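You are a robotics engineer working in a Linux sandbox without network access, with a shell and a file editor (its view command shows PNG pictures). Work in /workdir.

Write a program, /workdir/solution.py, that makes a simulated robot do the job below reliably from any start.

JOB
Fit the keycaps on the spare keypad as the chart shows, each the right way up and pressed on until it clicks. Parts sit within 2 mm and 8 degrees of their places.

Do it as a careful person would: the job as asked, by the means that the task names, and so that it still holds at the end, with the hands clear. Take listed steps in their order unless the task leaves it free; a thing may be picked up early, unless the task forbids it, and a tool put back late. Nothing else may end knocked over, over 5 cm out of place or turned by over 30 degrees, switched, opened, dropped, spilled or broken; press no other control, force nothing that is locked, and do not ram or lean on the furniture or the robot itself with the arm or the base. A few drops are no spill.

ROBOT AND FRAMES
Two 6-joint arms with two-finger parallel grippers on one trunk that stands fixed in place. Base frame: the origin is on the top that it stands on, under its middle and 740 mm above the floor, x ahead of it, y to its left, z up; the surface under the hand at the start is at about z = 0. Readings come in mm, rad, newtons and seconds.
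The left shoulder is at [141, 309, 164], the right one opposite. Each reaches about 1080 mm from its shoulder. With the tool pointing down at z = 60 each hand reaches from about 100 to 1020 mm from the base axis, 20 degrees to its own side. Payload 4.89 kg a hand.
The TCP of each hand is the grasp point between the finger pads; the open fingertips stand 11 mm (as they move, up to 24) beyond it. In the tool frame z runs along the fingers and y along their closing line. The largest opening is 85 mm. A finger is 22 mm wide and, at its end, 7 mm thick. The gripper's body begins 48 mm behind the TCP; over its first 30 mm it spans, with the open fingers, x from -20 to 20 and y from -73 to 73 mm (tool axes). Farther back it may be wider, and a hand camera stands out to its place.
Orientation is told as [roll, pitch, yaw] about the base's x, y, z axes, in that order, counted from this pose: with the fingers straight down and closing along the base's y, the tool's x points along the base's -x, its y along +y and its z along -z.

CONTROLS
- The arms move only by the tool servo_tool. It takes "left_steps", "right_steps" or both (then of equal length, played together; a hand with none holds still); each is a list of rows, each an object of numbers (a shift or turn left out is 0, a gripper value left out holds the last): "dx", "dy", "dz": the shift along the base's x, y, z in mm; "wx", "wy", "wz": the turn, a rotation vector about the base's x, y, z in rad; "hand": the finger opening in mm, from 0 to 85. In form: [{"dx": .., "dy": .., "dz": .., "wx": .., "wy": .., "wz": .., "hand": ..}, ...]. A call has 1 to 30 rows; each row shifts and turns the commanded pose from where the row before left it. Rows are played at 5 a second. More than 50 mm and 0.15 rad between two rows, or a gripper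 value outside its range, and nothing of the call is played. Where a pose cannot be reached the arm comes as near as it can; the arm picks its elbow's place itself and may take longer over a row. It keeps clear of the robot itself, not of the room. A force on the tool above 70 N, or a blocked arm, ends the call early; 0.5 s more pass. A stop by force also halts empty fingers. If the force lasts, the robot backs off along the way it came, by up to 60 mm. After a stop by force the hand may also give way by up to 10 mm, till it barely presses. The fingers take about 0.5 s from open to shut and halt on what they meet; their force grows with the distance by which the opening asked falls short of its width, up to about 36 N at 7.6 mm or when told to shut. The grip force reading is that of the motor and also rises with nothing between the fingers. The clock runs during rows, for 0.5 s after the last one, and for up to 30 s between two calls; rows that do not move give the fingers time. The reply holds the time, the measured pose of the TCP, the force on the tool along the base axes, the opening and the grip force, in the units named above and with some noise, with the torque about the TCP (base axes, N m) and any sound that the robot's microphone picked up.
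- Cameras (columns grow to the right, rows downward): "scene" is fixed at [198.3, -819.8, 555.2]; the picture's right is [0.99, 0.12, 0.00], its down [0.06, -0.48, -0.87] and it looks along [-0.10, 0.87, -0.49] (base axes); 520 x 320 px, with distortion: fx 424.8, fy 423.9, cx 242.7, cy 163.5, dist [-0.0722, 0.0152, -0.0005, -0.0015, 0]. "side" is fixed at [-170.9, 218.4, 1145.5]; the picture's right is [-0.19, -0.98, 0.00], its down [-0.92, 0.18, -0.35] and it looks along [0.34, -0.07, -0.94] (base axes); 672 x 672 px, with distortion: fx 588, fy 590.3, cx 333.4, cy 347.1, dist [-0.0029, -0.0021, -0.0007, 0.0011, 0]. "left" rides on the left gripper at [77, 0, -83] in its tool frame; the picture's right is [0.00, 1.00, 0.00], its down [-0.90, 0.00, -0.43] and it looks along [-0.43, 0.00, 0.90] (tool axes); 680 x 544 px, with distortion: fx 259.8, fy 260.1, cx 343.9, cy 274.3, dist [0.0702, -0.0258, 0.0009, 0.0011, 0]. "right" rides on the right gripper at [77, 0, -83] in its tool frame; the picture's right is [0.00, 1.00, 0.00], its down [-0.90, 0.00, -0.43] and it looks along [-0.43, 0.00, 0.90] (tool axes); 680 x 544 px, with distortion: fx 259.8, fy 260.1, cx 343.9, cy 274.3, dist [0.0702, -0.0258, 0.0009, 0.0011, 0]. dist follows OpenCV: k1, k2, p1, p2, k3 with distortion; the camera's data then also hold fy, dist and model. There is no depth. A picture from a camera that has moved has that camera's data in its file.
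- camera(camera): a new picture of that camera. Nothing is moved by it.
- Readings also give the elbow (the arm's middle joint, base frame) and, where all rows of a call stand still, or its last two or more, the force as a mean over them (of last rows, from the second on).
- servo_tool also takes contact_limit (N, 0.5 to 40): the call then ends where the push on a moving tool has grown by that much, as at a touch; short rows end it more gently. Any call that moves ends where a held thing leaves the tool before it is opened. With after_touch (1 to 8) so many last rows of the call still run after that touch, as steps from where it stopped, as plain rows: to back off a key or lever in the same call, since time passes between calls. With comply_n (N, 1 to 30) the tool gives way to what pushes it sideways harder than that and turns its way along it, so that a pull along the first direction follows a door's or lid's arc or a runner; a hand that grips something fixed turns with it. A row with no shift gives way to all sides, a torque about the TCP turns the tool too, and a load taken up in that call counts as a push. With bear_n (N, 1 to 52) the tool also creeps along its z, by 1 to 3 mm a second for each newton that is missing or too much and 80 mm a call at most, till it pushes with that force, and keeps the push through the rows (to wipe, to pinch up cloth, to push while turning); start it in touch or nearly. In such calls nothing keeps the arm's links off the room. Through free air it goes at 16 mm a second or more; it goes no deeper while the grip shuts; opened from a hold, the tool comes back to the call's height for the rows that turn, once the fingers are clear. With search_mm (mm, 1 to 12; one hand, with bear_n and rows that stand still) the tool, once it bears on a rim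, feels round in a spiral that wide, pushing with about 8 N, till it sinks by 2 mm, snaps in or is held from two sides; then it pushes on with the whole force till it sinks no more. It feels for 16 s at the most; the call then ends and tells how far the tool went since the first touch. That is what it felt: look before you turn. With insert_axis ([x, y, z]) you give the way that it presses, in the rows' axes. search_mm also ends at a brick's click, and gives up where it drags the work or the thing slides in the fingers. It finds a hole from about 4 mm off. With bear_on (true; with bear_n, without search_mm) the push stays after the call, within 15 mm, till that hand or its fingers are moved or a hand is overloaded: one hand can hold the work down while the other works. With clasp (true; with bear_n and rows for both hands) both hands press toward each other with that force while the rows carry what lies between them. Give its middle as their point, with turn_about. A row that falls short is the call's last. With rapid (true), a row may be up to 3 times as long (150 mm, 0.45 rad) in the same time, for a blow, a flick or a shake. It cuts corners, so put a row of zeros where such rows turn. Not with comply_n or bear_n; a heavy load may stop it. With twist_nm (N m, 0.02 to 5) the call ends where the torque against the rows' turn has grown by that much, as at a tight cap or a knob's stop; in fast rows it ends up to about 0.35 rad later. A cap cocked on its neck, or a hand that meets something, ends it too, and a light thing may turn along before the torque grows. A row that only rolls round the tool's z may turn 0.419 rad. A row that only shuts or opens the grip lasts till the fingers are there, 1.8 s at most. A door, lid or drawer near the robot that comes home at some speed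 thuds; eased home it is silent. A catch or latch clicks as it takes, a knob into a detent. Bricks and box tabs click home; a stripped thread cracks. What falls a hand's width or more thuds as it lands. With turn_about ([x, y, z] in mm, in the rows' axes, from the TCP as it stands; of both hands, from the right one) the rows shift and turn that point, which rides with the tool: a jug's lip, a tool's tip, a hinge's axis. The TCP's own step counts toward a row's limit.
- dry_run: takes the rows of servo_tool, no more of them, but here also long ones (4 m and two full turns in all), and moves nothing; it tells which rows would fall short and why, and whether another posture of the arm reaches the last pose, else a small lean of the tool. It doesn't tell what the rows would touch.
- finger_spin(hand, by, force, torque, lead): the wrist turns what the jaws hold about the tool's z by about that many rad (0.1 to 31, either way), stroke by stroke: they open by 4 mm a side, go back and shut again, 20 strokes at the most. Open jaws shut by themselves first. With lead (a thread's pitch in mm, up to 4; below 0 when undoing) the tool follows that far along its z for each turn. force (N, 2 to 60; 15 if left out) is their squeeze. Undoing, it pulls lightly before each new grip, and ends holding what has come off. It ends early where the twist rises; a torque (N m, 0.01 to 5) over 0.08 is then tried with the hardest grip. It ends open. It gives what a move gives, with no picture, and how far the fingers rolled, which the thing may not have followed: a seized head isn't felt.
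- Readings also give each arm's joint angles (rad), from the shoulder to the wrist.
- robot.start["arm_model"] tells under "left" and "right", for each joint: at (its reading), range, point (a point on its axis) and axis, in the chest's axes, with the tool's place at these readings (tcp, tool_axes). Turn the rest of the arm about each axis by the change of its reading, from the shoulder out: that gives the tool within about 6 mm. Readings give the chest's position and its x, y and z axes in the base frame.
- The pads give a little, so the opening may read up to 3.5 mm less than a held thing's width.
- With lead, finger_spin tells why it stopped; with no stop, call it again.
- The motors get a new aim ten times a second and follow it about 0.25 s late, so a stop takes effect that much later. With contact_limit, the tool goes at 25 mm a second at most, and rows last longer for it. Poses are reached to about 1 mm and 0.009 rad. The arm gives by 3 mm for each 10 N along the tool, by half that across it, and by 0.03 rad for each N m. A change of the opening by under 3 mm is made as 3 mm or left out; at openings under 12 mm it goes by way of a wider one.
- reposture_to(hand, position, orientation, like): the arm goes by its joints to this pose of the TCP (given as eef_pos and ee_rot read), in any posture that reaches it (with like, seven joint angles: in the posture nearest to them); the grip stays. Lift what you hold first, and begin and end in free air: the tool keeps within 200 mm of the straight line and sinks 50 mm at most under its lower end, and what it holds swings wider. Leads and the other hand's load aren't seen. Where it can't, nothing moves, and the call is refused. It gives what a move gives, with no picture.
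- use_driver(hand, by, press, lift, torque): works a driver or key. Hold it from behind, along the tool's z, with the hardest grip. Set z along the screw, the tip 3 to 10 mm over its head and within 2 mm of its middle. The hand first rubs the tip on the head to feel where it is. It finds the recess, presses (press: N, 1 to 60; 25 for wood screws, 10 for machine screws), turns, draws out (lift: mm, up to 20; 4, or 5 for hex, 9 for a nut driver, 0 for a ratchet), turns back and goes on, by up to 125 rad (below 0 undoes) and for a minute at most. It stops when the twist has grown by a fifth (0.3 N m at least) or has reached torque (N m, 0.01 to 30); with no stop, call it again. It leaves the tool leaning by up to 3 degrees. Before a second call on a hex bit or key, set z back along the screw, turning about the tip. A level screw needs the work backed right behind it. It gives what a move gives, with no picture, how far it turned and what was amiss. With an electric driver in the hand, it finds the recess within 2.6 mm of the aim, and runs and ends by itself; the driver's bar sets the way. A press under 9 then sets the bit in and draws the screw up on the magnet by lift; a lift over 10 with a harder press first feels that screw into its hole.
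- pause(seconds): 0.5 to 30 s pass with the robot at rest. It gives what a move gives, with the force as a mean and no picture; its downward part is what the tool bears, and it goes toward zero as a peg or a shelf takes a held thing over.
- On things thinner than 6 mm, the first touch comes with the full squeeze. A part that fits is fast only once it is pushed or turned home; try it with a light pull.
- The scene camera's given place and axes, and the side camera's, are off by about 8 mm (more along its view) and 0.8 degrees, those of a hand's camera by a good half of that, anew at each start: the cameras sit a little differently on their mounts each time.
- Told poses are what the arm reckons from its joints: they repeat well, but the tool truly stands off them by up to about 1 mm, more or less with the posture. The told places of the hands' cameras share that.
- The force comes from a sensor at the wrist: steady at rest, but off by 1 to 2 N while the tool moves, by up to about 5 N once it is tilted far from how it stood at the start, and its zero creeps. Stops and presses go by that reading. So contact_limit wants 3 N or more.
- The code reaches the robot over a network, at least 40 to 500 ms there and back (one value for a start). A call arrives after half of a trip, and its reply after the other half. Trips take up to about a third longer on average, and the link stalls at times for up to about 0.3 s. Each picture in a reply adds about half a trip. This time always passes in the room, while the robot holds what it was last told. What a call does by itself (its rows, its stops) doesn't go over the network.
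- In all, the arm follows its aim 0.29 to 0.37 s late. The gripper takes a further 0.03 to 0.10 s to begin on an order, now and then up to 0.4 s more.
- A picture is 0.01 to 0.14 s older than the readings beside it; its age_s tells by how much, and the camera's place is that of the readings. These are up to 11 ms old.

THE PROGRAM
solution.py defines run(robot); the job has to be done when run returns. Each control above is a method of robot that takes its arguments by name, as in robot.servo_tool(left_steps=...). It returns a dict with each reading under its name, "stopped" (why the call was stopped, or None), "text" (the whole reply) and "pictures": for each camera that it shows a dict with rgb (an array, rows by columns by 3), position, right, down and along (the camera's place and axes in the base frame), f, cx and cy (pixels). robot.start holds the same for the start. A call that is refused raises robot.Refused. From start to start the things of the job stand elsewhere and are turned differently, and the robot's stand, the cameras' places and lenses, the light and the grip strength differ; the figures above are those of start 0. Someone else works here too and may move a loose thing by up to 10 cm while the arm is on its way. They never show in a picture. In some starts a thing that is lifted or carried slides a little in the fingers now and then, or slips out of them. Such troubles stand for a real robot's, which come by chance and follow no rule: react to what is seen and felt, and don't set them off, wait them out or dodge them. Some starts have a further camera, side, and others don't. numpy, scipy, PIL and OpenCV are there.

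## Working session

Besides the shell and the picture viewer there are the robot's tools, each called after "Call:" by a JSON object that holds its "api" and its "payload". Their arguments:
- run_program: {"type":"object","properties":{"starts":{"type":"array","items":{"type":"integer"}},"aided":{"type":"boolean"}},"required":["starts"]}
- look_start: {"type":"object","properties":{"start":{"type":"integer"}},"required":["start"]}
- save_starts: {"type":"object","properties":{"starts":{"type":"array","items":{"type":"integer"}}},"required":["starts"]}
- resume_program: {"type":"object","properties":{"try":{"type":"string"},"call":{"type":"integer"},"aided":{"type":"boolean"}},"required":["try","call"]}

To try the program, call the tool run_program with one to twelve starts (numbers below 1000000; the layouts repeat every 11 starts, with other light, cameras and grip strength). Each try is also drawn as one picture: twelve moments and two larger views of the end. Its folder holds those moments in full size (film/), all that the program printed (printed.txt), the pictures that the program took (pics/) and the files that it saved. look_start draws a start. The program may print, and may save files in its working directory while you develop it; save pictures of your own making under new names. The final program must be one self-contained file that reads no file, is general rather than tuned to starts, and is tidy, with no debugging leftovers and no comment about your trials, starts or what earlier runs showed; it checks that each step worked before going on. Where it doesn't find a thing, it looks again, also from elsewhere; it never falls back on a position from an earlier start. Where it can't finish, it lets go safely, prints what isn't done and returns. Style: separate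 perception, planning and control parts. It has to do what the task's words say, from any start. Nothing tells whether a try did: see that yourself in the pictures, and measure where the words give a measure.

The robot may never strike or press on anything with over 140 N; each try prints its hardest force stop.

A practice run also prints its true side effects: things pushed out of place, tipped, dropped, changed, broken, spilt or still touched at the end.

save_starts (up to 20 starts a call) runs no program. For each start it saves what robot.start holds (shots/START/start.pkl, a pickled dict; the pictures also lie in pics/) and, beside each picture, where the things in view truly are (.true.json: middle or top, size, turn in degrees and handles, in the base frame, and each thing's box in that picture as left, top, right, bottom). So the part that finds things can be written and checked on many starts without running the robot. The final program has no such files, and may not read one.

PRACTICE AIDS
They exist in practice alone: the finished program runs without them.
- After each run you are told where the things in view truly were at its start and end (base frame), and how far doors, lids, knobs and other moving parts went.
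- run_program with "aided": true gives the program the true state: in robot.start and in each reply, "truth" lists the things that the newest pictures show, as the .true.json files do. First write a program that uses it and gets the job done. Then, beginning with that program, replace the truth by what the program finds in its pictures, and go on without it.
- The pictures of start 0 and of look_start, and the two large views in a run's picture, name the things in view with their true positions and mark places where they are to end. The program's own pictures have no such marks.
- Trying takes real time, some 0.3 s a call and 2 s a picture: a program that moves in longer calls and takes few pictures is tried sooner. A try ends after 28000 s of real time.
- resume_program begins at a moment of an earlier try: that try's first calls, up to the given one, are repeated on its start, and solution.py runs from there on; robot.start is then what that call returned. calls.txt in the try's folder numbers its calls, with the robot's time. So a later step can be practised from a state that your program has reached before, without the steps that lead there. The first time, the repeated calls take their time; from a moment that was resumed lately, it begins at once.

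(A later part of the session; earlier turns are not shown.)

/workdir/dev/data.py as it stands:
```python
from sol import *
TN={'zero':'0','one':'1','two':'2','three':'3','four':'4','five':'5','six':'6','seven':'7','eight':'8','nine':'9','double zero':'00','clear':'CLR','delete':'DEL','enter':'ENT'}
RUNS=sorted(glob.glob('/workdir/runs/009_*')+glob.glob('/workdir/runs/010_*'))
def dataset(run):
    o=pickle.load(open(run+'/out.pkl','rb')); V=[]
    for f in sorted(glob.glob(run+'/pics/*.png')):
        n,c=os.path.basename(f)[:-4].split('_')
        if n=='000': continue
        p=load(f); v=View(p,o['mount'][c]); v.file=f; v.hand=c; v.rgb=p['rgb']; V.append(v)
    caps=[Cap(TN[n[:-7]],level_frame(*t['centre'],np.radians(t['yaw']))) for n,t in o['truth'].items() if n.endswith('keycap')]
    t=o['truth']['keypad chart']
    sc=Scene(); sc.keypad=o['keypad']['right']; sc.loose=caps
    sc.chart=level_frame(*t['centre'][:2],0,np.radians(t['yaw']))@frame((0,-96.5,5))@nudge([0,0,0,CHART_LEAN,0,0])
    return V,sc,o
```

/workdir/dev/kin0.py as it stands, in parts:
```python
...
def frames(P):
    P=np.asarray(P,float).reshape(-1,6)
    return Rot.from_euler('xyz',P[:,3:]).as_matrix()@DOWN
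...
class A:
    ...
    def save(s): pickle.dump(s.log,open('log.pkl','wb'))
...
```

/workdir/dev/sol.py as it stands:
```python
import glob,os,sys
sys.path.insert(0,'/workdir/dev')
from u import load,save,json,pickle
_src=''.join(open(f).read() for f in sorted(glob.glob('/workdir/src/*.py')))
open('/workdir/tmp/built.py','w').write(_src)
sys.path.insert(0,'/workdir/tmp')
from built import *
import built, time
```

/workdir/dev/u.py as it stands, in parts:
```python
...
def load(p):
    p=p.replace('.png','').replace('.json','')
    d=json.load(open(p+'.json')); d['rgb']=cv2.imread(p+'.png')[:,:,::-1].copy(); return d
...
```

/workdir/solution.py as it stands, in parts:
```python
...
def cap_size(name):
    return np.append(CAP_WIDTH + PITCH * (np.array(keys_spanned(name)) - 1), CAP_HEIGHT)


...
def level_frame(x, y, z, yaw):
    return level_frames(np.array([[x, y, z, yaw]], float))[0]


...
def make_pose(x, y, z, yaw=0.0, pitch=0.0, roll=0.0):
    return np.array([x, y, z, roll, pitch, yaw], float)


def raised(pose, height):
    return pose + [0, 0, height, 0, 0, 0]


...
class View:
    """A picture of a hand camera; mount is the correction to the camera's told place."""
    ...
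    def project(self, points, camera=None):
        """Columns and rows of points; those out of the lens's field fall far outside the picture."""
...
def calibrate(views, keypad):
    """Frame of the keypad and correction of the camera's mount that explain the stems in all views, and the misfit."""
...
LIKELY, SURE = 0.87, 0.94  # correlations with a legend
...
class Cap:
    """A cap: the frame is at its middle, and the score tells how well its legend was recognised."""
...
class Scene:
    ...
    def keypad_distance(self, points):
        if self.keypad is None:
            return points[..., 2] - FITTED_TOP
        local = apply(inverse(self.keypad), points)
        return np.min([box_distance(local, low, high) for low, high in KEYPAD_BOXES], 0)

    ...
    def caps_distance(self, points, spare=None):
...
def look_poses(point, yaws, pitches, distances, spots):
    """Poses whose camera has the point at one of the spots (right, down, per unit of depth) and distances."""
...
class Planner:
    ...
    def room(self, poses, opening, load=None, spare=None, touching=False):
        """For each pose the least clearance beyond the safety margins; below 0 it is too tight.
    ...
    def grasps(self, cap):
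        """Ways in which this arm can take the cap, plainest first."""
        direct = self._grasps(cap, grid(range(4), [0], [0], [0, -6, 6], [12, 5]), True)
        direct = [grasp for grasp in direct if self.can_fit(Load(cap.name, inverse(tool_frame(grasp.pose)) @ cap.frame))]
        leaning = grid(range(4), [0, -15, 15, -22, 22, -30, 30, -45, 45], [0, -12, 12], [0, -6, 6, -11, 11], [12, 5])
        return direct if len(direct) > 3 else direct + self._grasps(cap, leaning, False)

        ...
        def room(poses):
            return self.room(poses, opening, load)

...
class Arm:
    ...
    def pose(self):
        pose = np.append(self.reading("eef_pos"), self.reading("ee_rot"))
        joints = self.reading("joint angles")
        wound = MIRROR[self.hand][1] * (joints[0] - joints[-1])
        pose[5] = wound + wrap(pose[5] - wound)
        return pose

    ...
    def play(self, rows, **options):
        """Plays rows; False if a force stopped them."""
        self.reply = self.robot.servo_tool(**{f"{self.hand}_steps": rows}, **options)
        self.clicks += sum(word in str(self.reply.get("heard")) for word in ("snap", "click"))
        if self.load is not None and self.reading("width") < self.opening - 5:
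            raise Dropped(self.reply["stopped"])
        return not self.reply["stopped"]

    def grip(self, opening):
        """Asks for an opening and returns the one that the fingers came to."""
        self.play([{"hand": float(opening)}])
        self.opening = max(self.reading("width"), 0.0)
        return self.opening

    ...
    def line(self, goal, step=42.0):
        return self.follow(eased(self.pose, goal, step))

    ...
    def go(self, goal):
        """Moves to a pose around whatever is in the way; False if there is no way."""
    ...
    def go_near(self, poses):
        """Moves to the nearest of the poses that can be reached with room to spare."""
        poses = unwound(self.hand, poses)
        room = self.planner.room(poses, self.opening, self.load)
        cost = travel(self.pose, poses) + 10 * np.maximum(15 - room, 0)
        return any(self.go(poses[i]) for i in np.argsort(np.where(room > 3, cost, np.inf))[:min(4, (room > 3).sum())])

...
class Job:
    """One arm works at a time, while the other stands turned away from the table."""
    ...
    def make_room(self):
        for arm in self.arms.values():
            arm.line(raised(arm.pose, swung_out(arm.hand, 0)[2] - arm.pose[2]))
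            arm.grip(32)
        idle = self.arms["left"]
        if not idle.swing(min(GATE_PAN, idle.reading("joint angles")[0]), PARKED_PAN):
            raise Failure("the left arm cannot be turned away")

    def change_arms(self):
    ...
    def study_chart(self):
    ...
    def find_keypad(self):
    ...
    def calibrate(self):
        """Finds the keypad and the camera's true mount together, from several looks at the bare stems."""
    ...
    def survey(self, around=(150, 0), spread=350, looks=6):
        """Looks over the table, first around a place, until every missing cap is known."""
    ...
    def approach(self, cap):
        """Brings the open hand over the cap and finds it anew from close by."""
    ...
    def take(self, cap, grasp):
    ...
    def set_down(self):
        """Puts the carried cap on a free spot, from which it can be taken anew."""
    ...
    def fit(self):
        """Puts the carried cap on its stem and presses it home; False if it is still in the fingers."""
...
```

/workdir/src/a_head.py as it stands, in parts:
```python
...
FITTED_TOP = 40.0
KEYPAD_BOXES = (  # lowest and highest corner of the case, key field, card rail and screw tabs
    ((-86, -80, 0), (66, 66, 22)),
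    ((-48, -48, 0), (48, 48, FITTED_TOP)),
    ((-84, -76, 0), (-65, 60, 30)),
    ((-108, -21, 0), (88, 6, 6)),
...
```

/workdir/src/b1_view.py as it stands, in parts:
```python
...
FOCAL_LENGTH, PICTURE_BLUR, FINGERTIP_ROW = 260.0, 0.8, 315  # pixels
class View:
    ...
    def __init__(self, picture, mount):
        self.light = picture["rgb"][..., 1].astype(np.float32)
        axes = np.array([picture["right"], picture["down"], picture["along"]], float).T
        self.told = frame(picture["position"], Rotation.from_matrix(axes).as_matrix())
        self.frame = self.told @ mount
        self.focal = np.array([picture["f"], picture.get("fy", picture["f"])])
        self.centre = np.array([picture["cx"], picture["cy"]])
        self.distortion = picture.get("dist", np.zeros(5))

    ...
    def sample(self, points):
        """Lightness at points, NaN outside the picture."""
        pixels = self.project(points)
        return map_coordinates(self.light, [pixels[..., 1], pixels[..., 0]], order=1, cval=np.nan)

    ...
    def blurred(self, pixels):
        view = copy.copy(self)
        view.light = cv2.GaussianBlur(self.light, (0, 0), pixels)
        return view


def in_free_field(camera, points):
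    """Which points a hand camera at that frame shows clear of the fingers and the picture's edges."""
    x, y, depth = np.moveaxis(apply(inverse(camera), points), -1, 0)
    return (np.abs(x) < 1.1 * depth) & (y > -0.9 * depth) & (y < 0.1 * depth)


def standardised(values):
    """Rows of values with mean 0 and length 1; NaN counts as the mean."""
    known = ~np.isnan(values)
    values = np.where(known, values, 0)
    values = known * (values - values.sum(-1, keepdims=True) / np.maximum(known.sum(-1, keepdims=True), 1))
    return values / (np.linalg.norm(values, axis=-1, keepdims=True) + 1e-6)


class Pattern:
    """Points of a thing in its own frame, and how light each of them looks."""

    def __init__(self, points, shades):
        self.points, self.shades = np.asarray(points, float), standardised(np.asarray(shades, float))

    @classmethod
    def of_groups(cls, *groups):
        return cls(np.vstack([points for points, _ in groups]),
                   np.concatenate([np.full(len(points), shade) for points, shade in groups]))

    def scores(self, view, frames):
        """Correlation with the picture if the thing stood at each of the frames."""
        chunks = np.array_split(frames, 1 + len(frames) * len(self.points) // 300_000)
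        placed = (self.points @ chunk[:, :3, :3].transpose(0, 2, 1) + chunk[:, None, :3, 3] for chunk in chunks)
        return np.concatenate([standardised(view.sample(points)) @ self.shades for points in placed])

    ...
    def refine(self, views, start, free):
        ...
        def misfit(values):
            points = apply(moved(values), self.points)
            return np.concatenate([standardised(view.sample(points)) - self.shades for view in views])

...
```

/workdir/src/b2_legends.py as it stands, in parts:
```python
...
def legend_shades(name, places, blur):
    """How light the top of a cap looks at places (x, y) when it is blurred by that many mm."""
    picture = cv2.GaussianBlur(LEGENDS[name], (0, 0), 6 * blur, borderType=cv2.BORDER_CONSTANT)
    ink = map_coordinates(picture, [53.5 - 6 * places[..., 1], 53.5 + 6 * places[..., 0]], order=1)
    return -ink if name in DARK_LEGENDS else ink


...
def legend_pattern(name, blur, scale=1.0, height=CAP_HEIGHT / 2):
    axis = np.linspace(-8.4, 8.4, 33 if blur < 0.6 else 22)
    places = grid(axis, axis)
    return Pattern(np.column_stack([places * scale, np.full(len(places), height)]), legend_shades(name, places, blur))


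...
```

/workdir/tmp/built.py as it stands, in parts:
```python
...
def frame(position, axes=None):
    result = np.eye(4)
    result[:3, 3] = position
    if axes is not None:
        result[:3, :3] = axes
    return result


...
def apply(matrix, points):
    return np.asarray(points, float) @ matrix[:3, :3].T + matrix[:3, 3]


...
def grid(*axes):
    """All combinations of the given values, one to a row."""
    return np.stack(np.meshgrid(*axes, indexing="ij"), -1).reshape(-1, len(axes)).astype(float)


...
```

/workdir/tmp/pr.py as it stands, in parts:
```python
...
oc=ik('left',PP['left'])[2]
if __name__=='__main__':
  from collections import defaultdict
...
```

View /workdir/tmp/a.png

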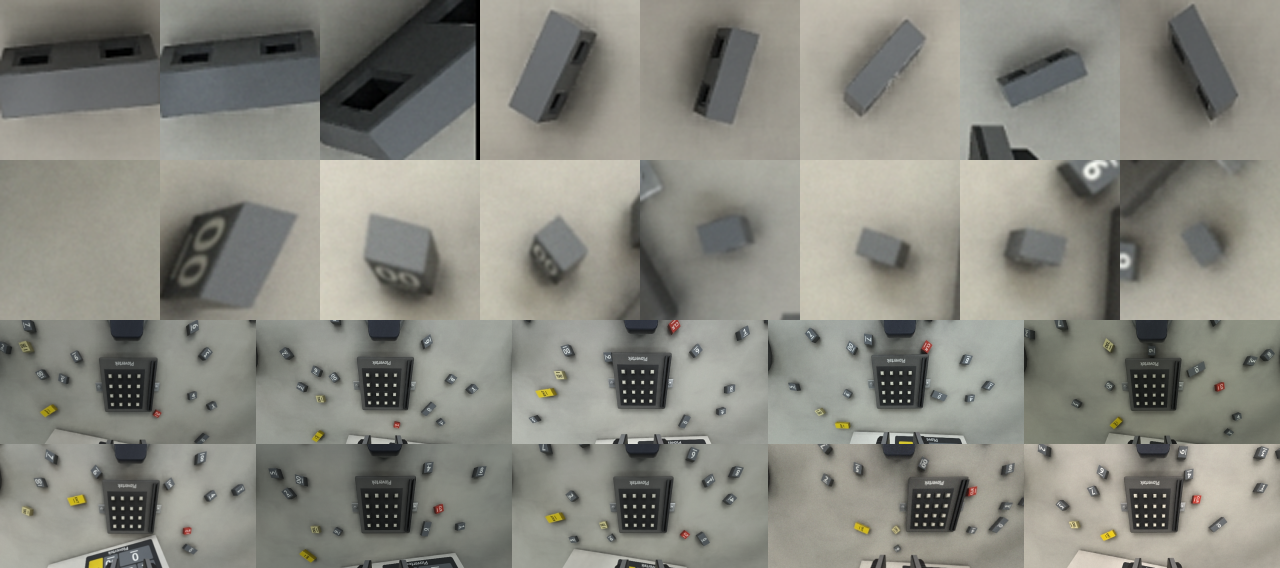

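```bash
cd /workdir; cp solution.py tmp/v014.py; cat > dev/drop_data.py <<'E'

def run(robot):
    import pickle
    TN={'zero':'0','one':'1','two':'2','three':'3','four':'4','five':'5','six':'6','seven':'7','eight':'8','nine':'9','double zero':'00','clear':'CLR','delete':'DEL','enter':'ENT'}
    job = Job(robot)
    job.make_room(); job.study_chart(); job.find_keypad(); job.calibrate(); job.study_chart(); job.survey()
    job.change_arms(); job.calibrate()
    arm, scene = job.arm, job.scene
    rng = np.random.default_rng(int(abs(robot.start["pictures"]["left"]["cx"]) * 1000))
    truth = {}
    def shot():
        r = robot.camera(camera=arm.hand)
        for t in r["truth"] if isinstance(r["truth"], list) else r["truth"]["things"]:
            if t["name"].endswith("keycap"):
                truth[TN[t["name"][:-7]]] = t
        return r["pictures"][arm.hand]
    fits = int(rng.integers(0, 7))
    plan = "F" * fits + "KTKTKTTTTT"
    samples = []
    done = set()
    for action in plan:
        try:
            caps = [c for c in scene.loose if c.name not in done and c.score > SURE and any(g.direct for g in arm.planner.grasps(c))]
            if not caps: break
            cap = caps[rng.integers(len(caps))]
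            done.add(cap.name)
            found = job.approach(cap)
            if not found or found[0] is None or not job.take(*found): continue
            name = cap.name
            if action == "F":
                if not job.fit(): job.set_down()
                continue
            for _ in range(60):
                if action == "K":
                    p = scene.keypad[:2, 3] + rng.uniform(-52, 52, 2)
                    goal = make_pose(*p, 80, arm.pose[5] + rng.uniform(-.7, .7) if rng.random() < .5 else np.round(arm.pose[5] / np.pi * 2) * np.pi / 2)
                else:
                    p = rng.uniform((60, -250), (280, 250))
                    if scene.keypad_distance(np.r_[p, 7][None])[0] < 10: continue
                    goal = make_pose(*p, rng.uniform(80, 110), arm.pose[5], rng.choice([0, .6, .8]), rng.choice([0, 0, .3]))
                if scene.caps_distance(np.array([[*p, 20.], [*p, 40.]])).min() > 22 and arm.planner.room(goal, 40, arm.load)[0] > 6 and arm.go(goal): break
            arm.load = None
            v = rng.normal(size=2) * rng.choice([0, 7])
            arm.play([{"dx": v[0], "dy": v[1]}, {"dx": v[0], "dy": v[1], "hand": 60. if cap_size(name).max() > 30 else 36.}, {"dx": v[0], "dy": v[1]}, {}])
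            arm.line(raised(arm.pose, 30)); arm.grip(32)
        except Dropped:
            arm.load = None; arm.grip(32); p = arm.pose[:2]; action = "N"
        job.missing.discard(name)
        truth.pop(name, None)
        pics = []
        aim = np.r_[p, 10]
        if arm.go_near(look_poses(aim, np.arange(12) * np.pi / 6, [0.2], [230], [(0, -0.25)])): pics.append(shot())
        t = truth.get(name)
        if t:
            scene.loose.append(Cap(name, level_frame(*t["centre"], np.radians(t["yaw"]))))
            aim = np.array(t["centre"]) + np.r_[rng.normal(size=2) * 3, 0]
            if aim[2] > 15: aim = scene.keypad[:3, 3] + [0, 0, 38]
        for q in range(4):
            if arm.go_near(look_poses(aim, q * np.pi / 2 + np.pi / 4 + np.array([-.4, 0, .4]), [-0.25, -0.1], [185], [(0, -0.1)])): pics.append(shot())
        t = truth.get(name)
        print(action, name, p.round(), t and (t["centre"], t["yaw"], t["tilt"]))
        samples.append(dict(name=name, action=action, at=p, pics=pics, truth=dict(truth), mount=arm.mount, keypad=scene.keypad, chart=scene.chart, cells=scene.cells,
                            loose=[(c.name, c.frame) for c in scene.loose if c.name != name]))
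        pickle.dump(samples, open("samples.pkl", "wb"))
E
cat tmp/v014.py dev/drop_data.py > solution.py; python3 -c "import solution"
```

```text
(no output)
```

Call:
{"api": "run_program", "payload": {"starts": [44,45,47,51,52,53], "aided": true}}

```text
start 44: the program ran to its end; ended at 637 s after 435 calls; force stops 0; side effects: none; picture: runs/015_start44/film.png
truly, at the start (base frame, mm): seven keycap middle [26.0, -231.0, 7.0], turned -1.0 degrees; eight keycap middle [-2.0, 303.0, 7.0], turned 102.0 degrees; nine keycap middle [87.0, -132.0, 7.0], turned -67.0 degrees; four keycap middle [186.0, 197.0, 7.0], turned 109.0 degrees; five keycap middle [139.0, -181.0, 7.0], turned -116.0 degrees; six keycap middle [30.0, 154.0, 7.0], turned 24.0 degrees; one keycap middle [218.0, 266.0, 7.0], turned 125.0 degrees; two keycap middle [67.0, -309.0, 7.0], turned 55.0 degrees; three keycap middle [82.0, 201.0, 7.0], turned -124.0 degrees; clear keycap middle [243.0, 98.0, 7.0], turned 63.0 degrees; delete keycap middle [68.0, -252.0, 7.0], turned 99.0 degrees; double zero keycap middle [130.0, -235.0, 7.0], turned 112.0 degrees; zero keycap middle [345.0, 274.0, 7.0], turned -27.0 degrees; enter keycap middle [234.0, -254.0, 7.0], turned -150.0 degrees; keypad chart middle [449.0, -80.0, 133.0], turned -105.0 degrees
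truly, at the end (base frame, mm): seven keycap middle [100.0, 116.0, 7.0], turned 30.0 degrees; eight keycap middle [-2.0, 303.0, 7.0], turned 102.0 degrees; nine keycap middle [206.0, -21.0, 33.0], turned -90.0 degrees; four keycap middle [212.0, -35.0, 47.0], turned 125.0 degrees; five keycap middle [181.0, 5.0, 33.0], turned -90.0 degrees; six keycap middle [125.0, -156.0, 10.0], turned -27.0 degrees; one keycap middle [218.0, 266.0, 7.0], turned 125.0 degrees; two keycap middle [67.0, -309.0, 7.0], turned 55.0 degrees; three keycap middle [82.0, 201.0, 7.0], turned -124.0 degrees; clear keycap middle [206.0, -45.0, 33.0], turned -90.0 degrees; delete keycap middle [273.0, 333.0, 10.0], turned -18.0 degrees; double zero keycap middle [131.0, -21.0, 33.0], turned -90.0 degrees; zero keycap middle [177.0, 46.0, 33.0], turned 0.0 degrees; enter keycap middle [170.0, -37.0, 38.0], turned 180.0 degrees; keypad chart middle [449.0, -80.0, 133.0], turned -105.0 degrees
K ENT [174. -38.] ([170.0, -37.0, 38.0], 180.0, 42)
T 7 [101. 157.] ([100.0, 116.0, 7.0], 30.0, 180)
K 0 [173.  38.] ([177.0, 46.0, 33.0], 0.0, 113)
T DEL [255. 238.] ([273.0, 333.0, 10.0], -18.0, 90)
K 4 [213. -26.] ([212.0, -35.0, 47.0], 125.0, 0)
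T 6 [ 164. -126.] ([125.0, -156.0, 10.0], -27.0, 90)

start 45: the program ran to its end; ended at 646 s after 453 calls; force stops 0; side effects: none; picture: runs/015_start45/film.png
truly, at the start (base frame, mm): seven keycap middle [12.0, -116.0, 7.0], turned -94.0 degrees; eight keycap middle [142.0, 193.0, 7.0], turned -28.0 degrees; nine keycap middle [124.0, -192.0, 7.0], turned 55.0 degrees; four keycap middle [281.0, 199.0, 7.0], turned -46.0 degrees; five keycap middle [167.0, -249.0, 7.0], turned 145.0 degrees; six keycap middle [56.0, 107.0, 7.0], turned -149.0 degrees; one keycap middle [170.0, 263.0, 7.0], turned 141.0 degrees; two keycap middle [83.0, -259.0, 7.0], turned -153.0 degrees; three keycap middle [-28.0, 74.0, 7.0], turned 124.0 degrees; clear keycap middle [292.0, 44.0, 7.0], turned 79.0 degrees; delete keycap middle [200.0, -204.0, 7.0], turned 179.0 degrees; double zero keycap middle [138.0, -147.0, 7.0], turned 32.0 degrees; zero keycap middle [233.0, 148.0, 7.0], turned 144.0 degrees; enter keycap middle [343.0, -253.0, 7.0], turned 46.0 degrees; keypad chart middle [461.0, 57.0, 133.0], turned -98.0 degrees
truly, at the end (base frame, mm): 
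K DEL [173. -38.] ([166.0, -33.0, 38.0], -72.0, 74)
T 8 [101. 157.] ([173.0, 132.0, 7.0], -159.0, 180)
K CLR [199. -51.] ([194.0, -187.0, 7.0], 130.0, 0)
T 4 [268.  86.] ([196.0, 144.0, 10.0], -85.0, 90)
K 0 [157.  15.] ([161.0, 10.0, 47.0], 152.0, 0)
T 9 [ 210. -218.] ([220.0, -210.0, 10.0], -179.0, 90)
T ENT [ 149. -215.] None

start 47: the program ran to its end; ended at 585 s after 429 calls; force stops 0; side effects: none; picture: runs/015_start47/film.png
truly, at the start (base frame, mm): seven keycap middle [14.0, -269.0, 7.0], turned 150.0 degrees; eight keycap middle [176.0, 262.0, 7.0], turned 110.0 degrees; nine keycap middle [98.0, -85.0, 7.0], turned 3.0 degrees; four keycap middle [245.0, 262.0, 7.0], turned -72.0 degrees; five keycap middle [276.0, -351.0, 7.0], turned -74.0 degrees; six keycap middle [84.0, 140.0, 7.0], turned -41.0 degrees; one keycap middle [48.0, 244.0, 7.0], turned 126.0 degrees; two keycap middle [-32.0, -210.0, 7.0], turned 96.0 degrees; three keycap middle [10.0, 307.0, 7.0], turned 99.0 degrees; clear keycap middle [37.0, 77.0, 7.0], turned -52.0 degrees; delete keycap middle [143.0, -223.0, 7.0], turned -87.0 degrees; double zero keycap middle [86.0, -185.0, 7.0], turned -76.0 degrees; zero keycap middle [283.0, 152.0, 7.0], turned -16.0 degrees; enter keycap middle [191.0, -281.0, 7.0], turned -171.0 degrees; keypad chart middle [449.0, 44.0, 133.0], turned -87.0 degrees
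truly, at the end (base frame, mm): seven keycap middle [298.0, 354.0, 7.0], turned -30.0 degrees; eight keycap middle [176.0, 262.0, 7.0], turned 110.0 degrees; nine keycap middle [206.0, -21.0, 33.0], turned -90.0 degrees; four keycap middle [180.0, 29.0, 33.0], turned -90.0 degrees; five keycap middle [71.0, -110.0, 7.0], turned -69.0 degrees; six keycap middle [124.0, 1.0, 47.0], turned 0.0 degrees; one keycap middle [48.0, 244.0, 7.0], turned 126.0 degrees; two keycap middle [117.0, 179.0, 7.0], turned 95.0 degrees; three keycap middle [10.0, 307.0, 7.0], turned 99.0 degrees; clear keycap middle [37.0, 77.0, 7.0], turned -52.0 degrees; delete keycap middle [149.0, 51.0, 33.0], turned 84.0 degrees; double zero keycap middle [131.0, -20.0, 33.0], turned -90.0 degrees; zero keycap middle [130.0, 17.0, 33.0], turned -90.0 degrees; enter keycap middle [169.0, -39.0, 36.0], turned 0.0 degrees; keypad chart middle [449.0, 44.0, 133.0], turned -87.0 degrees
K ENT [173. -38.] ([169.0, -39.0, 36.0], 0.0, 90)
T 2 [116. 180.] ([117.0, 179.0, 7.0], 95.0, 0)
K DEL [163.  32.] ([149.0, 51.0, 33.0], 84.0, 140)
T 5 [  74. -122.] ([71.0, -110.0, 7.0], -69.0, 0)
K 6 [123.   1.] ([124.0, 1.0, 47.0], 0.0, 0)
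T 7 [237. 242.] ([298.0, 354.0, 7.0], -30.0, 0)

start 51: the program ran to its end; ended at 610 s after 451 calls; force stops 0; side effects: none; picture: runs/015_start51/film.png
truly, at the start (base frame, mm): seven keycap middle [3.0, -183.0, 7.0], turned 85.0 degrees; eight keycap middle [81.0, 234.0, 7.0], turned 93.0 degrees; nine keycap middle [231.0, -150.0, 7.0], turned 145.0 degrees; four keycap middle [72.0, 106.0, 7.0], turned -87.0 degrees; five keycap middle [83.0, -270.0, 7.0], turned 179.0 degrees; six keycap middle [-19.0, 199.0, 7.0], turned 44.0 degrees; one keycap middle [217.0, 232.0, 7.0], turned 14.0 degrees; two keycap middle [127.0, -254.0, 7.0], turned 117.0 degrees; three keycap middle [-8.0, 252.0, 7.0], turned 165.0 degrees; clear keycap middle [165.0, 155.0, 7.0], turned 23.0 degrees; delete keycap middle [224.0, -214.0, 7.0], turned 177.0 degrees; double zero keycap middle [98.0, -212.0, 7.0], turned 166.0 degrees; zero keycap middle [223.0, 129.0, 7.0], turned 175.0 degrees; enter keycap middle [319.0, -269.0, 7.0], turned -52.0 degrees; keypad chart middle [438.0, 53.0, 133.0], turned -82.0 degrees
truly, at the end (base frame, mm): seven keycap middle [206.0, 29.0, 33.0], turned -90.0 degrees; eight keycap middle [81.0, 235.0, 7.0], turned 93.0 degrees; nine keycap middle [-2.0, 220.0, 10.0], turned 30.0 degrees; four keycap middle [180.0, 30.0, 33.0], turned -91.0 degrees; five keycap middle [271.0, 178.0, 10.0], turned -144.0 degrees; six keycap middle [-20.0, 197.0, 7.0], turned 44.0 degrees; one keycap middle [156.0, 30.0, 33.0], turned -90.0 degrees; two keycap middle [55.0, -17.0, 7.0], turned -120.0 degrees; three keycap middle [-8.0, 252.0, 7.0], turned 165.0 degrees; clear keycap middle [206.0, -45.0, 33.0], turned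 -91.0 degrees; delete keycap middle [357.0, 286.0, 7.0], turned -31.0 degrees; double zero keycap middle [161.0, 32.0, 47.0], turned 178.0 degrees; zero keycap middle [172.0, -35.0, 36.0], turned 180.0 degrees; enter keycap middle [337.0, -276.0, 10.0], turned 115.0 degrees; keypad chart middle [438.0, 53.0, 133.0], turned -82.0 degrees
K 0 [173. -37.] ([172.0, -35.0, 36.0], 180.0, 68)
T 9 [101. 157.] ([-2.0, 220.0, 10.0], 30.0, 90)
K 00 [173.  39.] ([161.0, 32.0, 47.0], 178.0, 0)
T DEL [255. 238.] ([357.0, 286.0, 7.0], -31.0, 180)
K 2 [117. -21.] ([55.0, -17.0, 7.0], -120.0, 0)
T 5 [168. 118.] ([271.0, 178.0, 10.0], -144.0, 90)
T ENT [199. -93.] ([337.0, -276.0, 10.0], 115.0, 90)

start 52: the program ran to its end; ended at 760 s after 471 calls; force stops 0; side effects: none; picture: runs/015_start52/film.png
truly, at the start (base frame, mm): seven keycap middle [31.0, -227.0, 7.0], turned -92.0 degrees; eight keycap middle [81.0, 230.0, 7.0], turned -98.0 degrees; nine keycap middle [254.0, -104.0, 7.0], turned -59.0 degrees; four keycap middle [142.0, 239.0, 7.0], turned -31.0 degrees; five keycap middle [261.0, -229.0, 7.0], turned -174.0 degrees; six keycap middle [47.0, 116.0, 7.0], turned -106.0 degrees; one keycap middle [98.0, 169.0, 7.0], turned -142.0 degrees; two keycap middle [133.0, -194.0, 7.0], turned 31.0 degrees; three keycap middle [-21.0, 113.0, 7.0], turned -49.0 degrees; clear keycap middle [242.0, 139.0, 7.0], turned 54.0 degrees; delete keycap middle [211.0, -121.0, 7.0], turned 99.0 degrees; double zero keycap middle [19.0, -136.0, 7.0], turned -75.0 degrees; zero keycap middle [258.0, 200.0, 7.0], turned 40.0 degrees; enter keycap middle [191.0, -263.0, 7.0], turned -166.0 degrees; keypad chart middle [431.0, -52.0, 133.0], turned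 -101.0 degrees
truly, at the end (base frame, mm): 
K 5 [173. -38.] ([172.0, -38.0, 47.0], 178.0, 0)
T 7 [ 68. 150.] ([97.0, 113.0, 7.0], 163.0, 180)
K CLR [173.  38.] ([155.0, 48.0, 29.0], -3.0, 5)
T 0 [255. 238.] ([209.0, 279.0, 10.0], 41.0, 90)
K 2 [213. -26.] ([276.0, 25.0, 10.0], -40.0, 90)
T 1 [ 164. -126.] ([123.0, -140.0, 7.0], -121.0, 180)
T ENT [ 149. -215.] None

start 53: the program ran to its end; ended at 448 s after 303 calls; force stops 0; side effects: none; picture: runs/015_start53/film.png
truly, at the start (base frame, mm): seven keycap middle [29.0, -174.0, 7.0], turned -143.0 degrees; eight keycap middle [71.0, 277.0, 7.0], turned 104.0 degrees; nine keycap middle [299.0, -2.0, 7.0], turned 35.0 degrees; four keycap middle [230.0, 238.0, 7.0], turned -99.0 degrees; five keycap middle [71.0, -103.0, 7.0], turned -106.0 degrees; six keycap middle [4.0, 204.0, 7.0], turned 140.0 degrees; one keycap middle [159.0, 310.0, 7.0], turned 177.0 degrees; two keycap middle [96.0, -189.0, 7.0], turned 51.0 degrees; three keycap middle [148.0, 361.0, 7.0], turned 167.0 degrees; clear keycap middle [121.0, 201.0, 7.0], turned -169.0 degrees; delete keycap middle [228.0, -7.0, 7.0], turned 41.0 degrees; double zero keycap middle [61.0, 61.0, 7.0], turned -23.0 degrees; zero keycap middle [214.0, 314.0, 7.0], turned -24.0 degrees; enter keycap middle [224.0, -118.0, 7.0], turned -26.0 degrees; keypad chart middle [461.0, 63.0, 133.0], turned -93.0 degrees
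truly, at the end (base frame, mm): seven keycap middle [165.0, 70.0, 36.0], turned -117.0 degrees; eight keycap middle [71.0, 277.0, 7.0], turned 104.0 degrees; nine keycap middle [73.0, 25.0, 10.0], turned 123.0 degrees; four keycap middle [181.0, 129.0, 33.0], turned -89.0 degrees; five keycap middle [181.0, 104.0, 33.0], turned -90.0 degrees; six keycap middle [4.0, 204.0, 7.0], turned 140.0 degrees; one keycap middle [159.0, 310.0, 7.0], turned 177.0 degrees; two keycap middle [156.0, 104.0, 33.0], turned -91.0 degrees; three keycap middle [148.0, 361.0, 7.0], turned 167.0 degrees; clear keycap middle [121.0, 201.0, 7.0], turned -169.0 degrees; delete keycap middle [181.0, 55.0, 33.0], turned -89.0 degrees; double zero keycap middle [58.0, 63.0, 7.0], turned -27.0 degrees; zero keycap middle [214.0, 314.0, 7.0], turned -24.0 degrees; enter keycap middle [278.0, 12.0, 7.0], turned 141.0 degrees; keypad chart middle [461.0, 63.0, 133.0], turned -93.0 degrees
K 7 [173.  63.] ([165.0, 70.0, 36.0], -117.0, 86)
T ENT [214.  12.] ([278.0, 12.0, 7.0], 141.0, 180)
K 9 [120.  67.] ([73.0, 25.0, 10.0], 123.0, 90)
```

```bash
cd /workdir; cat src/*.py > solution.py; cat > dev/drops.py <<'E'
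from sol import *
def samples(pattern='/workdir/runs/015_*'):
    out=[]
    for run in sorted(glob.glob(pattern)):
        for i,s in enumerate(pickle.load(open(run+'/samples.pkl','rb'))):
            t=s['truth'].get(s['name'])
            if not t: continue
            s['t']=t; s['id']=run[-2:]+'.%d'%i; s['centre']=np.array(t['centre'])
            s['views']=[]
            for p in s['pics']:
                v=View(p,s['mount']); v.rgb=p['rgb']; s['views'].append(v)
            out.append(s)
    return out
def crop(v,P,half=40,scale=2):
    u=v.project(np.array(P,float)).astype(int); u=np.clip(u,0,[679,543])
    im=cv2.copyMakeBorder(v.rgb,half,half,half,half,0)[u[1]:u[1]+2*half,u[0]:u[0]+2*half]
    im=(255*(im/255.)**0.7).astype(np.uint8)
    return cv2.resize(im,None,fx=scale,fy=scale,interpolation=cv2.INTER_CUBIC),u-half
E
cat > tmp/a.py <<'E'
import sys; sys.path.insert(0,'/workdir/dev')
from drops import *
S=[s for s in samples() if s['centre'][2]>15]
rows=[]
for s in S:
    t=[crop(v,s['centre'],42,2)[0] for v in s['views'][:4]]
    while len(t)<4: t.append(t[0]*0)
    r=np.hstack(t); cv2.putText(r,s['id']+' '+s['name']+' %d'%s['t']['tilt'],(2,12),0,0.45,(0,255,0),1); rows.append(r)
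if len(rows)%2: rows.append(rows[0]*0)
save('/workdir/tmp/a.png',np.vstack([np.hstack(rows[i:i+2]) for i in range(0,len(rows),2)]))
print(S[0]['t'])
E
OMP_NUM_THREADS=1 timeout 300 python3 tmp/a.py
```

```text
{'name': 'enter keycap', 'centre': [170.0, -37.0, 38.0], 'size': [20.0, 45.0, 14.0], 'yaw': 180.0, 'tilt': 42, 'foot_top_z': [26.0, 50.0]}
```

View /workdir/tmp/a.png

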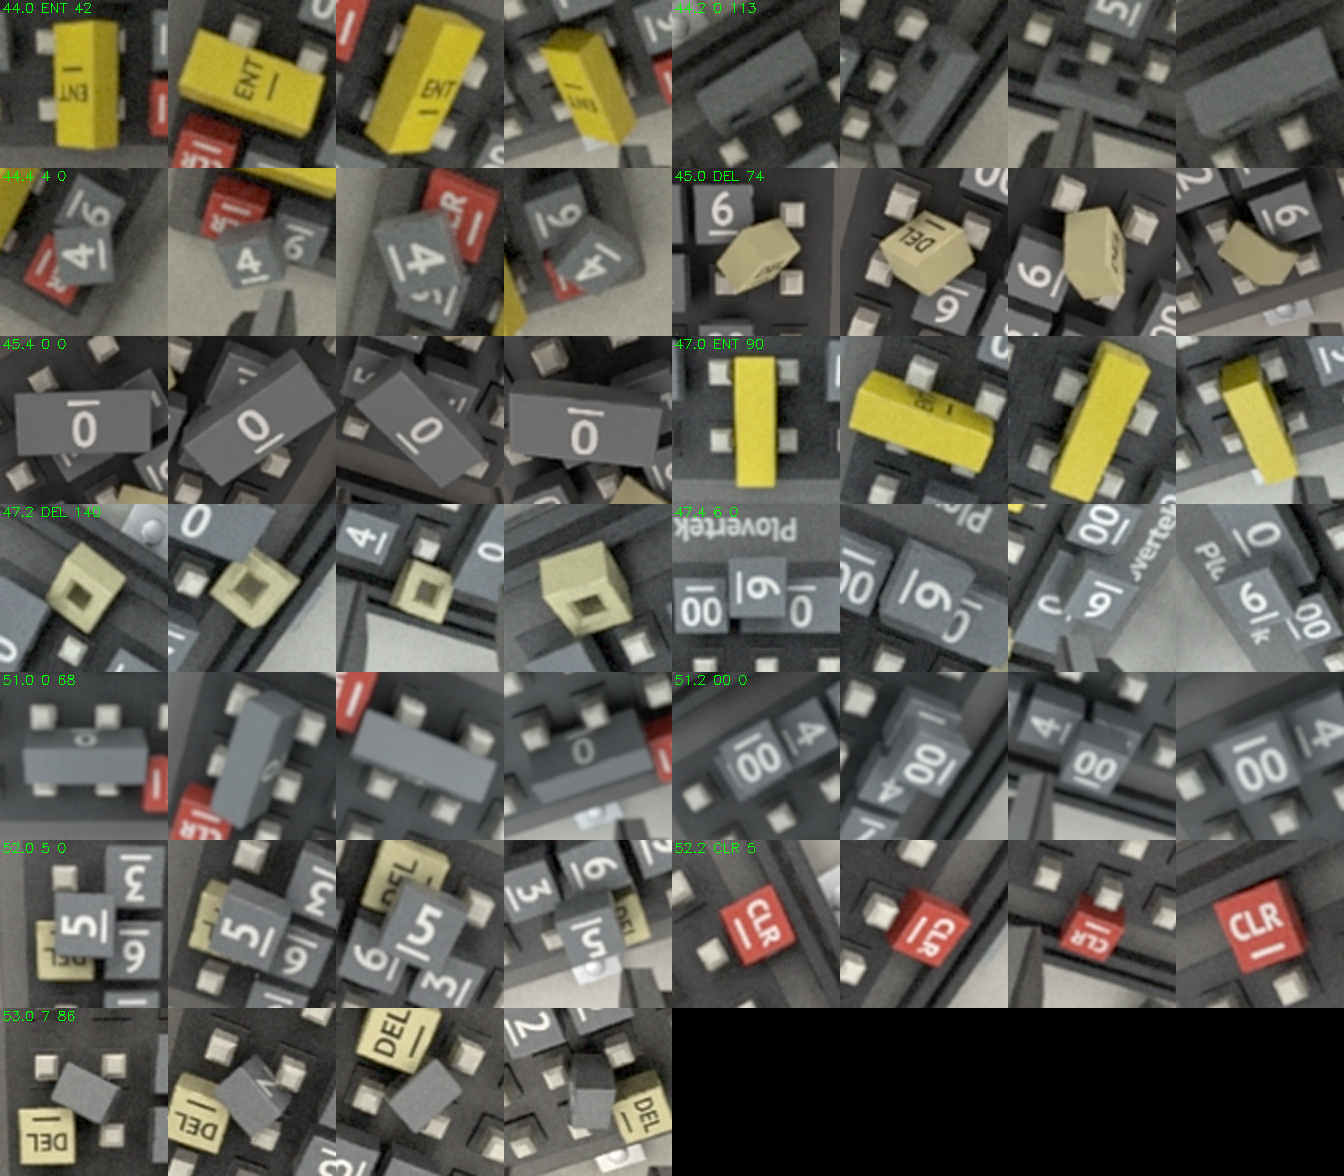

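```bash
cd /workdir; cat > tmp/box.py <<'E'
import sys; sys.path.insert(0,'/workdir/dev')
from drops import *
CORNERS = grid([-0.5, 0.5], [-0.5, 0.5], [-0.5, 0.5])
BOX_EDGES = np.array([(a, b) for a, b in itertools.combinations(range(8), 2) if (CORNERS[a] != CORNERS[b]).sum() == 1])
EDGE_SIDES = CORNERS[BOX_EDGES].sum(1)

def edge_field(view, blur, floor=0.035):
    light = np.log(cv2.GaussianBlur(view.rgb.astype(np.float32), (0, 0), 0.8) + 12)
    slope = cv2.Sobel(light, -1, 1, 0, scale=1/8) + 1j * cv2.Sobel(light, -1, 0, 1, scale=1/8)
    field = (slope**2).sum(-1) / ((np.abs(slope)**2).sum(-1) + floor**2)
    return cv2.GaussianBlur(field.real, (0, 0), blur) + 1j * cv2.GaussianBlur(field.imag, (0, 0), blur)

def outline_scores(views, fields, size, frames, count=4):
    out=[]
    shares=((np.arange(count)+0.5)/count).astype(np.float32)
    for chunk in np.array_split(frames, 1+len(frames)//4000):
        corners = (CORNERS*size) @ chunk[:, :3, :3].transpose(0,2,1) + chunk[:, None, :3, 3]
        total=0; weight=0
        for view, field in zip(views, fields):
            eye = np.einsum('ni,nij->nj', view.frame[:3,3]-chunk[:,:3,3], chunk[:,:3,:3])
            facing = np.sign(eye)*(np.abs(eye)>size/2)
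            shown = (facing[:,None]*EDGE_SIDES>0).any(-1)
            px = view.project(corners).astype(np.float32).view(np.complex64)[...,0]
            a = px[:,BOX_EDGES[:,0]]; span = px[:,BOX_EDGES[:,1]]-a
            p = a[...,None]+span[...,None]*shares
            f = field[np.clip(p.imag+0.5,0,field.shape[0]-1).astype(int), np.clip(p.real+0.5,0,field.shape[1]-1).astype(int)].mean(-1)
            L=np.abs(span)+1e-3
            total=total-(shown*(f*span.conj()**2).real/L).sum(1); weight=weight+(shown*L).sum(1)
        out.append(total/weight)
    return np.concatenate(out)

def jitter(frames, shift, turn, rng):
    out=frames.copy()
    out[:,:3,3]+=rng.normal(size=(len(frames),3))*shift
    out[:,:3,:3]=Rotation.from_rotvec(rng.normal(size=(len(frames),3))*turn).as_matrix()@frames[:,:3,:3]
    return out

def search(views,size,frames,allowed,rng,log=None):
    for blur,keep,rounds,kids,shift in ((2.5,4000,2,12,2.0),(1.5,600,3,16,1.2),(0.8,80,3,30,0.6),(0.5,12,3,60,0.25)):
        fields=[edge_field(v,blur) for v in views]
        sc=outline_scores(views,fields,size,frames)
        o=np.argsort(-sc)[:keep]; frames,sc=frames[o],sc[o]
        if log: log(frames,sc)
        for _ in range(rounds):
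            t=jitter(np.repeat(frames,kids,0),shift,shift/size.max()*1.5,rng)
            s=np.where(allowed(t),outline_scores(views,fields,size,t),-1).reshape(len(frames),kids)
            b=s.max(1)>sc
            frames[b]=t.reshape(len(frames),kids,4,4)[np.arange(len(frames)),s.argmax(1)][b]; sc=np.maximum(sc,s.max(1))
    o=np.argsort(-sc)
    return frames[o],sc[o]

def draw(v,size,F,P):
    im,o=crop(v,P,42,2)
    px=((v.project(apply(F,CORNERS*size))-o)*2+0.5)
    for a,b in BOX_EDGES: cv2.line(im,tuple(px[a].astype(int)),tuple(px[b].astype(int)),(0,255,0),1)
    return im
if __name__=='__main__':
  S=[s for s in samples() if s['centre'][2]>15]
  rng=np.random.default_rng(0)
  for s in S[int(sys.argv[1])::2]:
    size=cap_size(s['name']); K=s['keypad']
    others=[(n,t) for n,t in s['truth'].items() if n!=s['name'] and t['centre'][2]>15]
    oc=np.array([np.array(t['centre'])+d*np.array([np.cos(np.radians(t['yaw'])+(n=='ENT')*np.pi/2),np.sin(np.radians(t['yaw'])+(n=='ENT')*np.pi/2),0]) for n,t in others for d in ((-12.5,0,12.5) if n in('0','ENT') else (0,))]+[[0,0,0]])
    def allowed(F): return (np.linalg.norm(F[:,None,:3,3]-oc,axis=-1).min(1)>12)&(F[:,2,3]>27)&(F[:,2,3]<56)
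    N=500000
    F=np.tile(np.eye(4),(N,1,1)); F[:,:3,3]=apply(K,rng.uniform((-75,-70,28),(60,60,51),(N,3))); F[:,:3,:3]=Rotation.random(N,rng).as_matrix()
    F=F[allowed(F)]
    t=time.time(); rk=[]
    def log(f,sc):
        near=np.flatnonzero(np.linalg.norm(f[:,:3,3]-s['centre'],axis=1)<4); rk.append((int(near[0]) if len(near) else -1,len(near)))
    F,sc=search(s['views'],size,F,allowed,rng,log)
    err=np.linalg.norm(F[:,:3,3]-s['centre'],axis=1)
    print(s['id'],s['name'],len(s['views']),s['t']['tilt'],'err',err[0].round(1),'score',sc[0].round(2),'false',sc[err>6][:1].round(2),rk,'tilts',np.degrees(np.arccos(abs(F[0,2,2]))).round(),round(time.time()-t),flush=True)
E
(OMP_NUM_THREADS=1 timeout 550 python3 tmp/box.py 0 > tmp/o0.txt 2>&1 & sleep 3; OMP_NUM_THREADS=1 timeout 550 python3 tmp/box.py 1 > tmp/o1.txt 2>&1; wait); cat tmp/o0.txt tmp/o1.txt
```

```text
44.0 ENT 5 42 err 1.9 score 0.88 false [] [(0, 51), (0, 97), (0, 52), (0, 12)] tilts 44.0 5
44.4 4 5 0 err 0.6 score 0.64 false [] [(0, 73), (0, 51), (0, 49), (0, 12)] tilts 5.0 5
45.4 0 5 0 err 1.2 score 0.78 false [] [(0, 25), (0, 28), (0, 28), (0, 12)] tilts 2.0 5
47.2 DEL 5 140 err 1.0 score 0.9 false [] [(0, 124), (0, 190), (0, 76), (0, 12)] tilts 38.0 5
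51.0 0 5 68 err 64.7 score 0.9 false [0.9] [(17, 28), (14, 31), (4, 28), (-1, 0)] tilts 4.0 5
52.0 5 5 0 err 0.6 score 0.65 false [0.58] [(4, 31), (0, 14), (0, 16), (0, 10)] tilts 5.0 5
53.0 7 5 86 err 1.1 score 0.7 false [0.58] [(4, 17), (15, 13), (0, 10), (0, 10)] tilts 86.0 5
44.2 0 5 113 err 85.0 score 0.83 false [0.83] [(3, 54), (0, 66), (0, 36), (2, 8)] tilts 8.0 5
45.0 DEL 5 74 err 1.3 score 0.66 false [] [(0, 33), (0, 34), (0, 41), (0, 12)] tilts 73.0 5
47.0 ENT 5 90 err 0.6 score 0.89 false [] [(0, 37), (0, 48), (0, 49), (0, 12)] tilts 89.0 5
47.4 6 5 0 err 1.4 score 0.67 false [] [(0, 90), (0, 93), (0, 67), (0, 12)] tilts 4.0 5
51.2 00 5 0 err 1.1 score 0.77 false [] [(0, 187), (0, 238), (0, 80), (0, 12)] tilts 5.0 5
52.2 CLR 5 5 err 0.6 score 0.87 false [] [(0, 92), (0, 167), (0, 70), (0, 12)] tilts 1.0 5
```

```bash
cd /workdir; mkdir -p bak; cp -r src bak/src014; python3 - <<'E'
def sub(f,a,b):
    s=open(f).read(); assert s.count(a)==1,(f,a,s.count(a)); open(f,'w').write(s.replace(a,b))
f='src/a_head.py'
sub(f,'''KEYPAD_BOXES = (  # lowest and highest corner of the case, key field, card rail and screw tabs
    ((-86, -80, 0), (66, 66, 22)),
    ((-48, -48, 0), (48, 48, FITTED_TOP)),
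''','''STEM_WIDTH = 8.2
KEY_SPACE = ((-48, -48, 0), (48, 48, FITTED_TOP))  # lowest and highest corner
KEYPAD_BOXES = (  # the same for the case, the switches, the card rail and the screw tabs
    ((-86, -80, 0), (66, 66, 22)),
    ((-46, -46, 0), (46, 46, 26)),
''')
f='src/b1_view.py'
sub(f,'''        self.light = picture["rgb"][..., 1].astype(np.float32)
''','''        self.colour = picture["rgb"].astype(np.float32)
        self.light = self.colour[..., 1].copy()
''')
sub(f,'''        view.light = cv2.GaussianBlur(self.light, (0, 0), pixels)
        return view
''','''        view.light = cv2.GaussianBlur(self.light, (0, 0), pixels)
        return view

    def edges(self, blur):
        """Edges as complex numbers: the size (up to 1) tells their sharpness, the angle is twice that of their normal."""
        level = np.log(cv2.GaussianBlur(self.colour, (0, 0), PICTURE_BLUR) + 12)
        slope = cv2.Sobel(level, -1, 1, 0, scale=1 / 8) + 1j * cv2.Sobel(level, -1, 0, 1, scale=1 / 8)
        field = (slope**2).sum(-1) / ((np.abs(slope) ** 2).sum(-1) + 0.035**2)
        return cv2.GaussianBlur(field.real, (0, 0), blur) + 1j * cv2.GaussianBlur(field.imag, (0, 0), blur)
''')
sub(f,'''    """Points of a thing in its own frame, and how light each of them looks."""

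    def __init__(self, points, shades):
        self.points, self.shades = np.asarray(points, float), standardised(np.asarray(shades, float))
''','''    """Points of a thing in its own frame, and how light each of them looks; a shaded one ignores soft shadows."""

    def __init__(self, points, shades, shaded=False):
        self.points = np.asarray(points, float)
        x, y, _ = self.points.T
        self.shadows = np.linalg.qr(np.column_stack([x**0, x, y, x * x, x * y, y * y]))[0][:, :6 * shaded]
        self.shades = self.contrast(np.asarray(shades, float))

    def contrast(self, light):
        light = standardised(light)
        return standardised(light - light @ self.shadows @ self.shadows.T) if self.shadows.size else light
''')
sub(f,'standardised(view.sample(points)) @ self.shades for','self.contrast(view.sample(points)) @ self.shades for')
sub(f,'standardised(view.sample(points)) - self.shades for','self.contrast(view.sample(points)) - self.shades for')
f='src/b2_legends.py'
sub(f,'''np.full(len(places), height)]), legend_shades(name, places, blur))''','''np.full(len(places), height)]), legend_shades(name, places, blur), True)''')
E
cat tmp/t.py; cat tmp/t2.py
```

```text
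import sys; sys.path.insert(0,'dev')
from data import *
R=[]
for run in RUNS:
    V,sc,o=dataset(run); v=V[0]
    b,s=find_chart(v); print(run[-10:],b[:3,3]-sc.chart[:3,3],np.degrees(yaw_of(b)-yaw_of(sc.chart)).round(1),round(s,2))
    for v in V[1::2]:
        t=time.time(); C=find_caps(v,sc); dt=time.time()-t
        for c in C:
            m=min(sc.loose,key=lambda k:np.linalg.norm((k.frame-c.frame)[:2,3])); d=(c.frame-m.frame)[:2,3]
            R.append((v.file,'det',c.name,m.name,c.score,c.grain,*d,np.degrees(wrap(yaw_of(c.frame)-yaw_of(m.frame))),dt,c.frame[:2,3],c.coarse))
        for m in sc.loose:
            top=m.frame[:3,3]+[0,0,7]
            if in_free_field(v.frame,top) and sc.in_sight(v.frame[:3,3],top[None])[0] and not any(np.linalg.norm((c.frame-m.frame)[:2,3])<8 for c in C):
                R.append((v.file,'miss','',m.name,0,v.pixel_size(top),0,0,0,dt,m.frame[:2,3],v.project(top)))
pickle.dump(R,open('tmp/det.pkl','wb'))
import pickle,numpy as np
np.set_printoptions(precision=2,suppress=True,linewidth=200)
R=pickle.load(open('tmp/det.pkl','rb'))
print('time',np.mean([r[9] for r in R]),max(r[9] for r in R))
for lo,hi in ((0,.6),(.6,.8),(.8,1),(1,1.2),(1.2,1.5),(1.5,2),(2,99)):
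    S=[r for r in R if lo<=r[5]<hi]; D=[r for r in S if r[1]=='det']; near=[r for r in D if np.hypot(r[6],r[7])<8]; ok=[r for r in near if r[2]==r[3] and abs(r[8])<15]; bad=[r for r in near if not(r[2]==r[3] and abs(r[8])<15)]; fp=[r for r in D if np.hypot(r[6],r[7])>=8]
    q=lambda L:np.percentile([r[4] for r in L],[0,5,50,95,100]) if L else None
    print(lo,hi,'ok',len(ok),q(ok),'wrong',len(bad),q(bad),'false',len(fp),q(fp),'miss',len(S)-len(D),'err',np.std([r[6:9] for r in ok],0) if ok else 0)
    if ok: print('      coarse',np.percentile([r[11] for r in ok],[0,1,5,50]))
for r in R:
    if (r[1]=='miss' and r[5]<1.2) or (r[1]=='det' and r[4]>0.88 and (np.hypot(r[6],r[7])>=8 or r[2]!=r[3])) or (r[1]=='det' and r[4]<0.92 and np.hypot(r[6],r[7])<8 and r[5]<1.2): print(r[0][14:],r[1:4],round(r[4],2),round(r[5],2),r[10],np.round(r[11],2))
```

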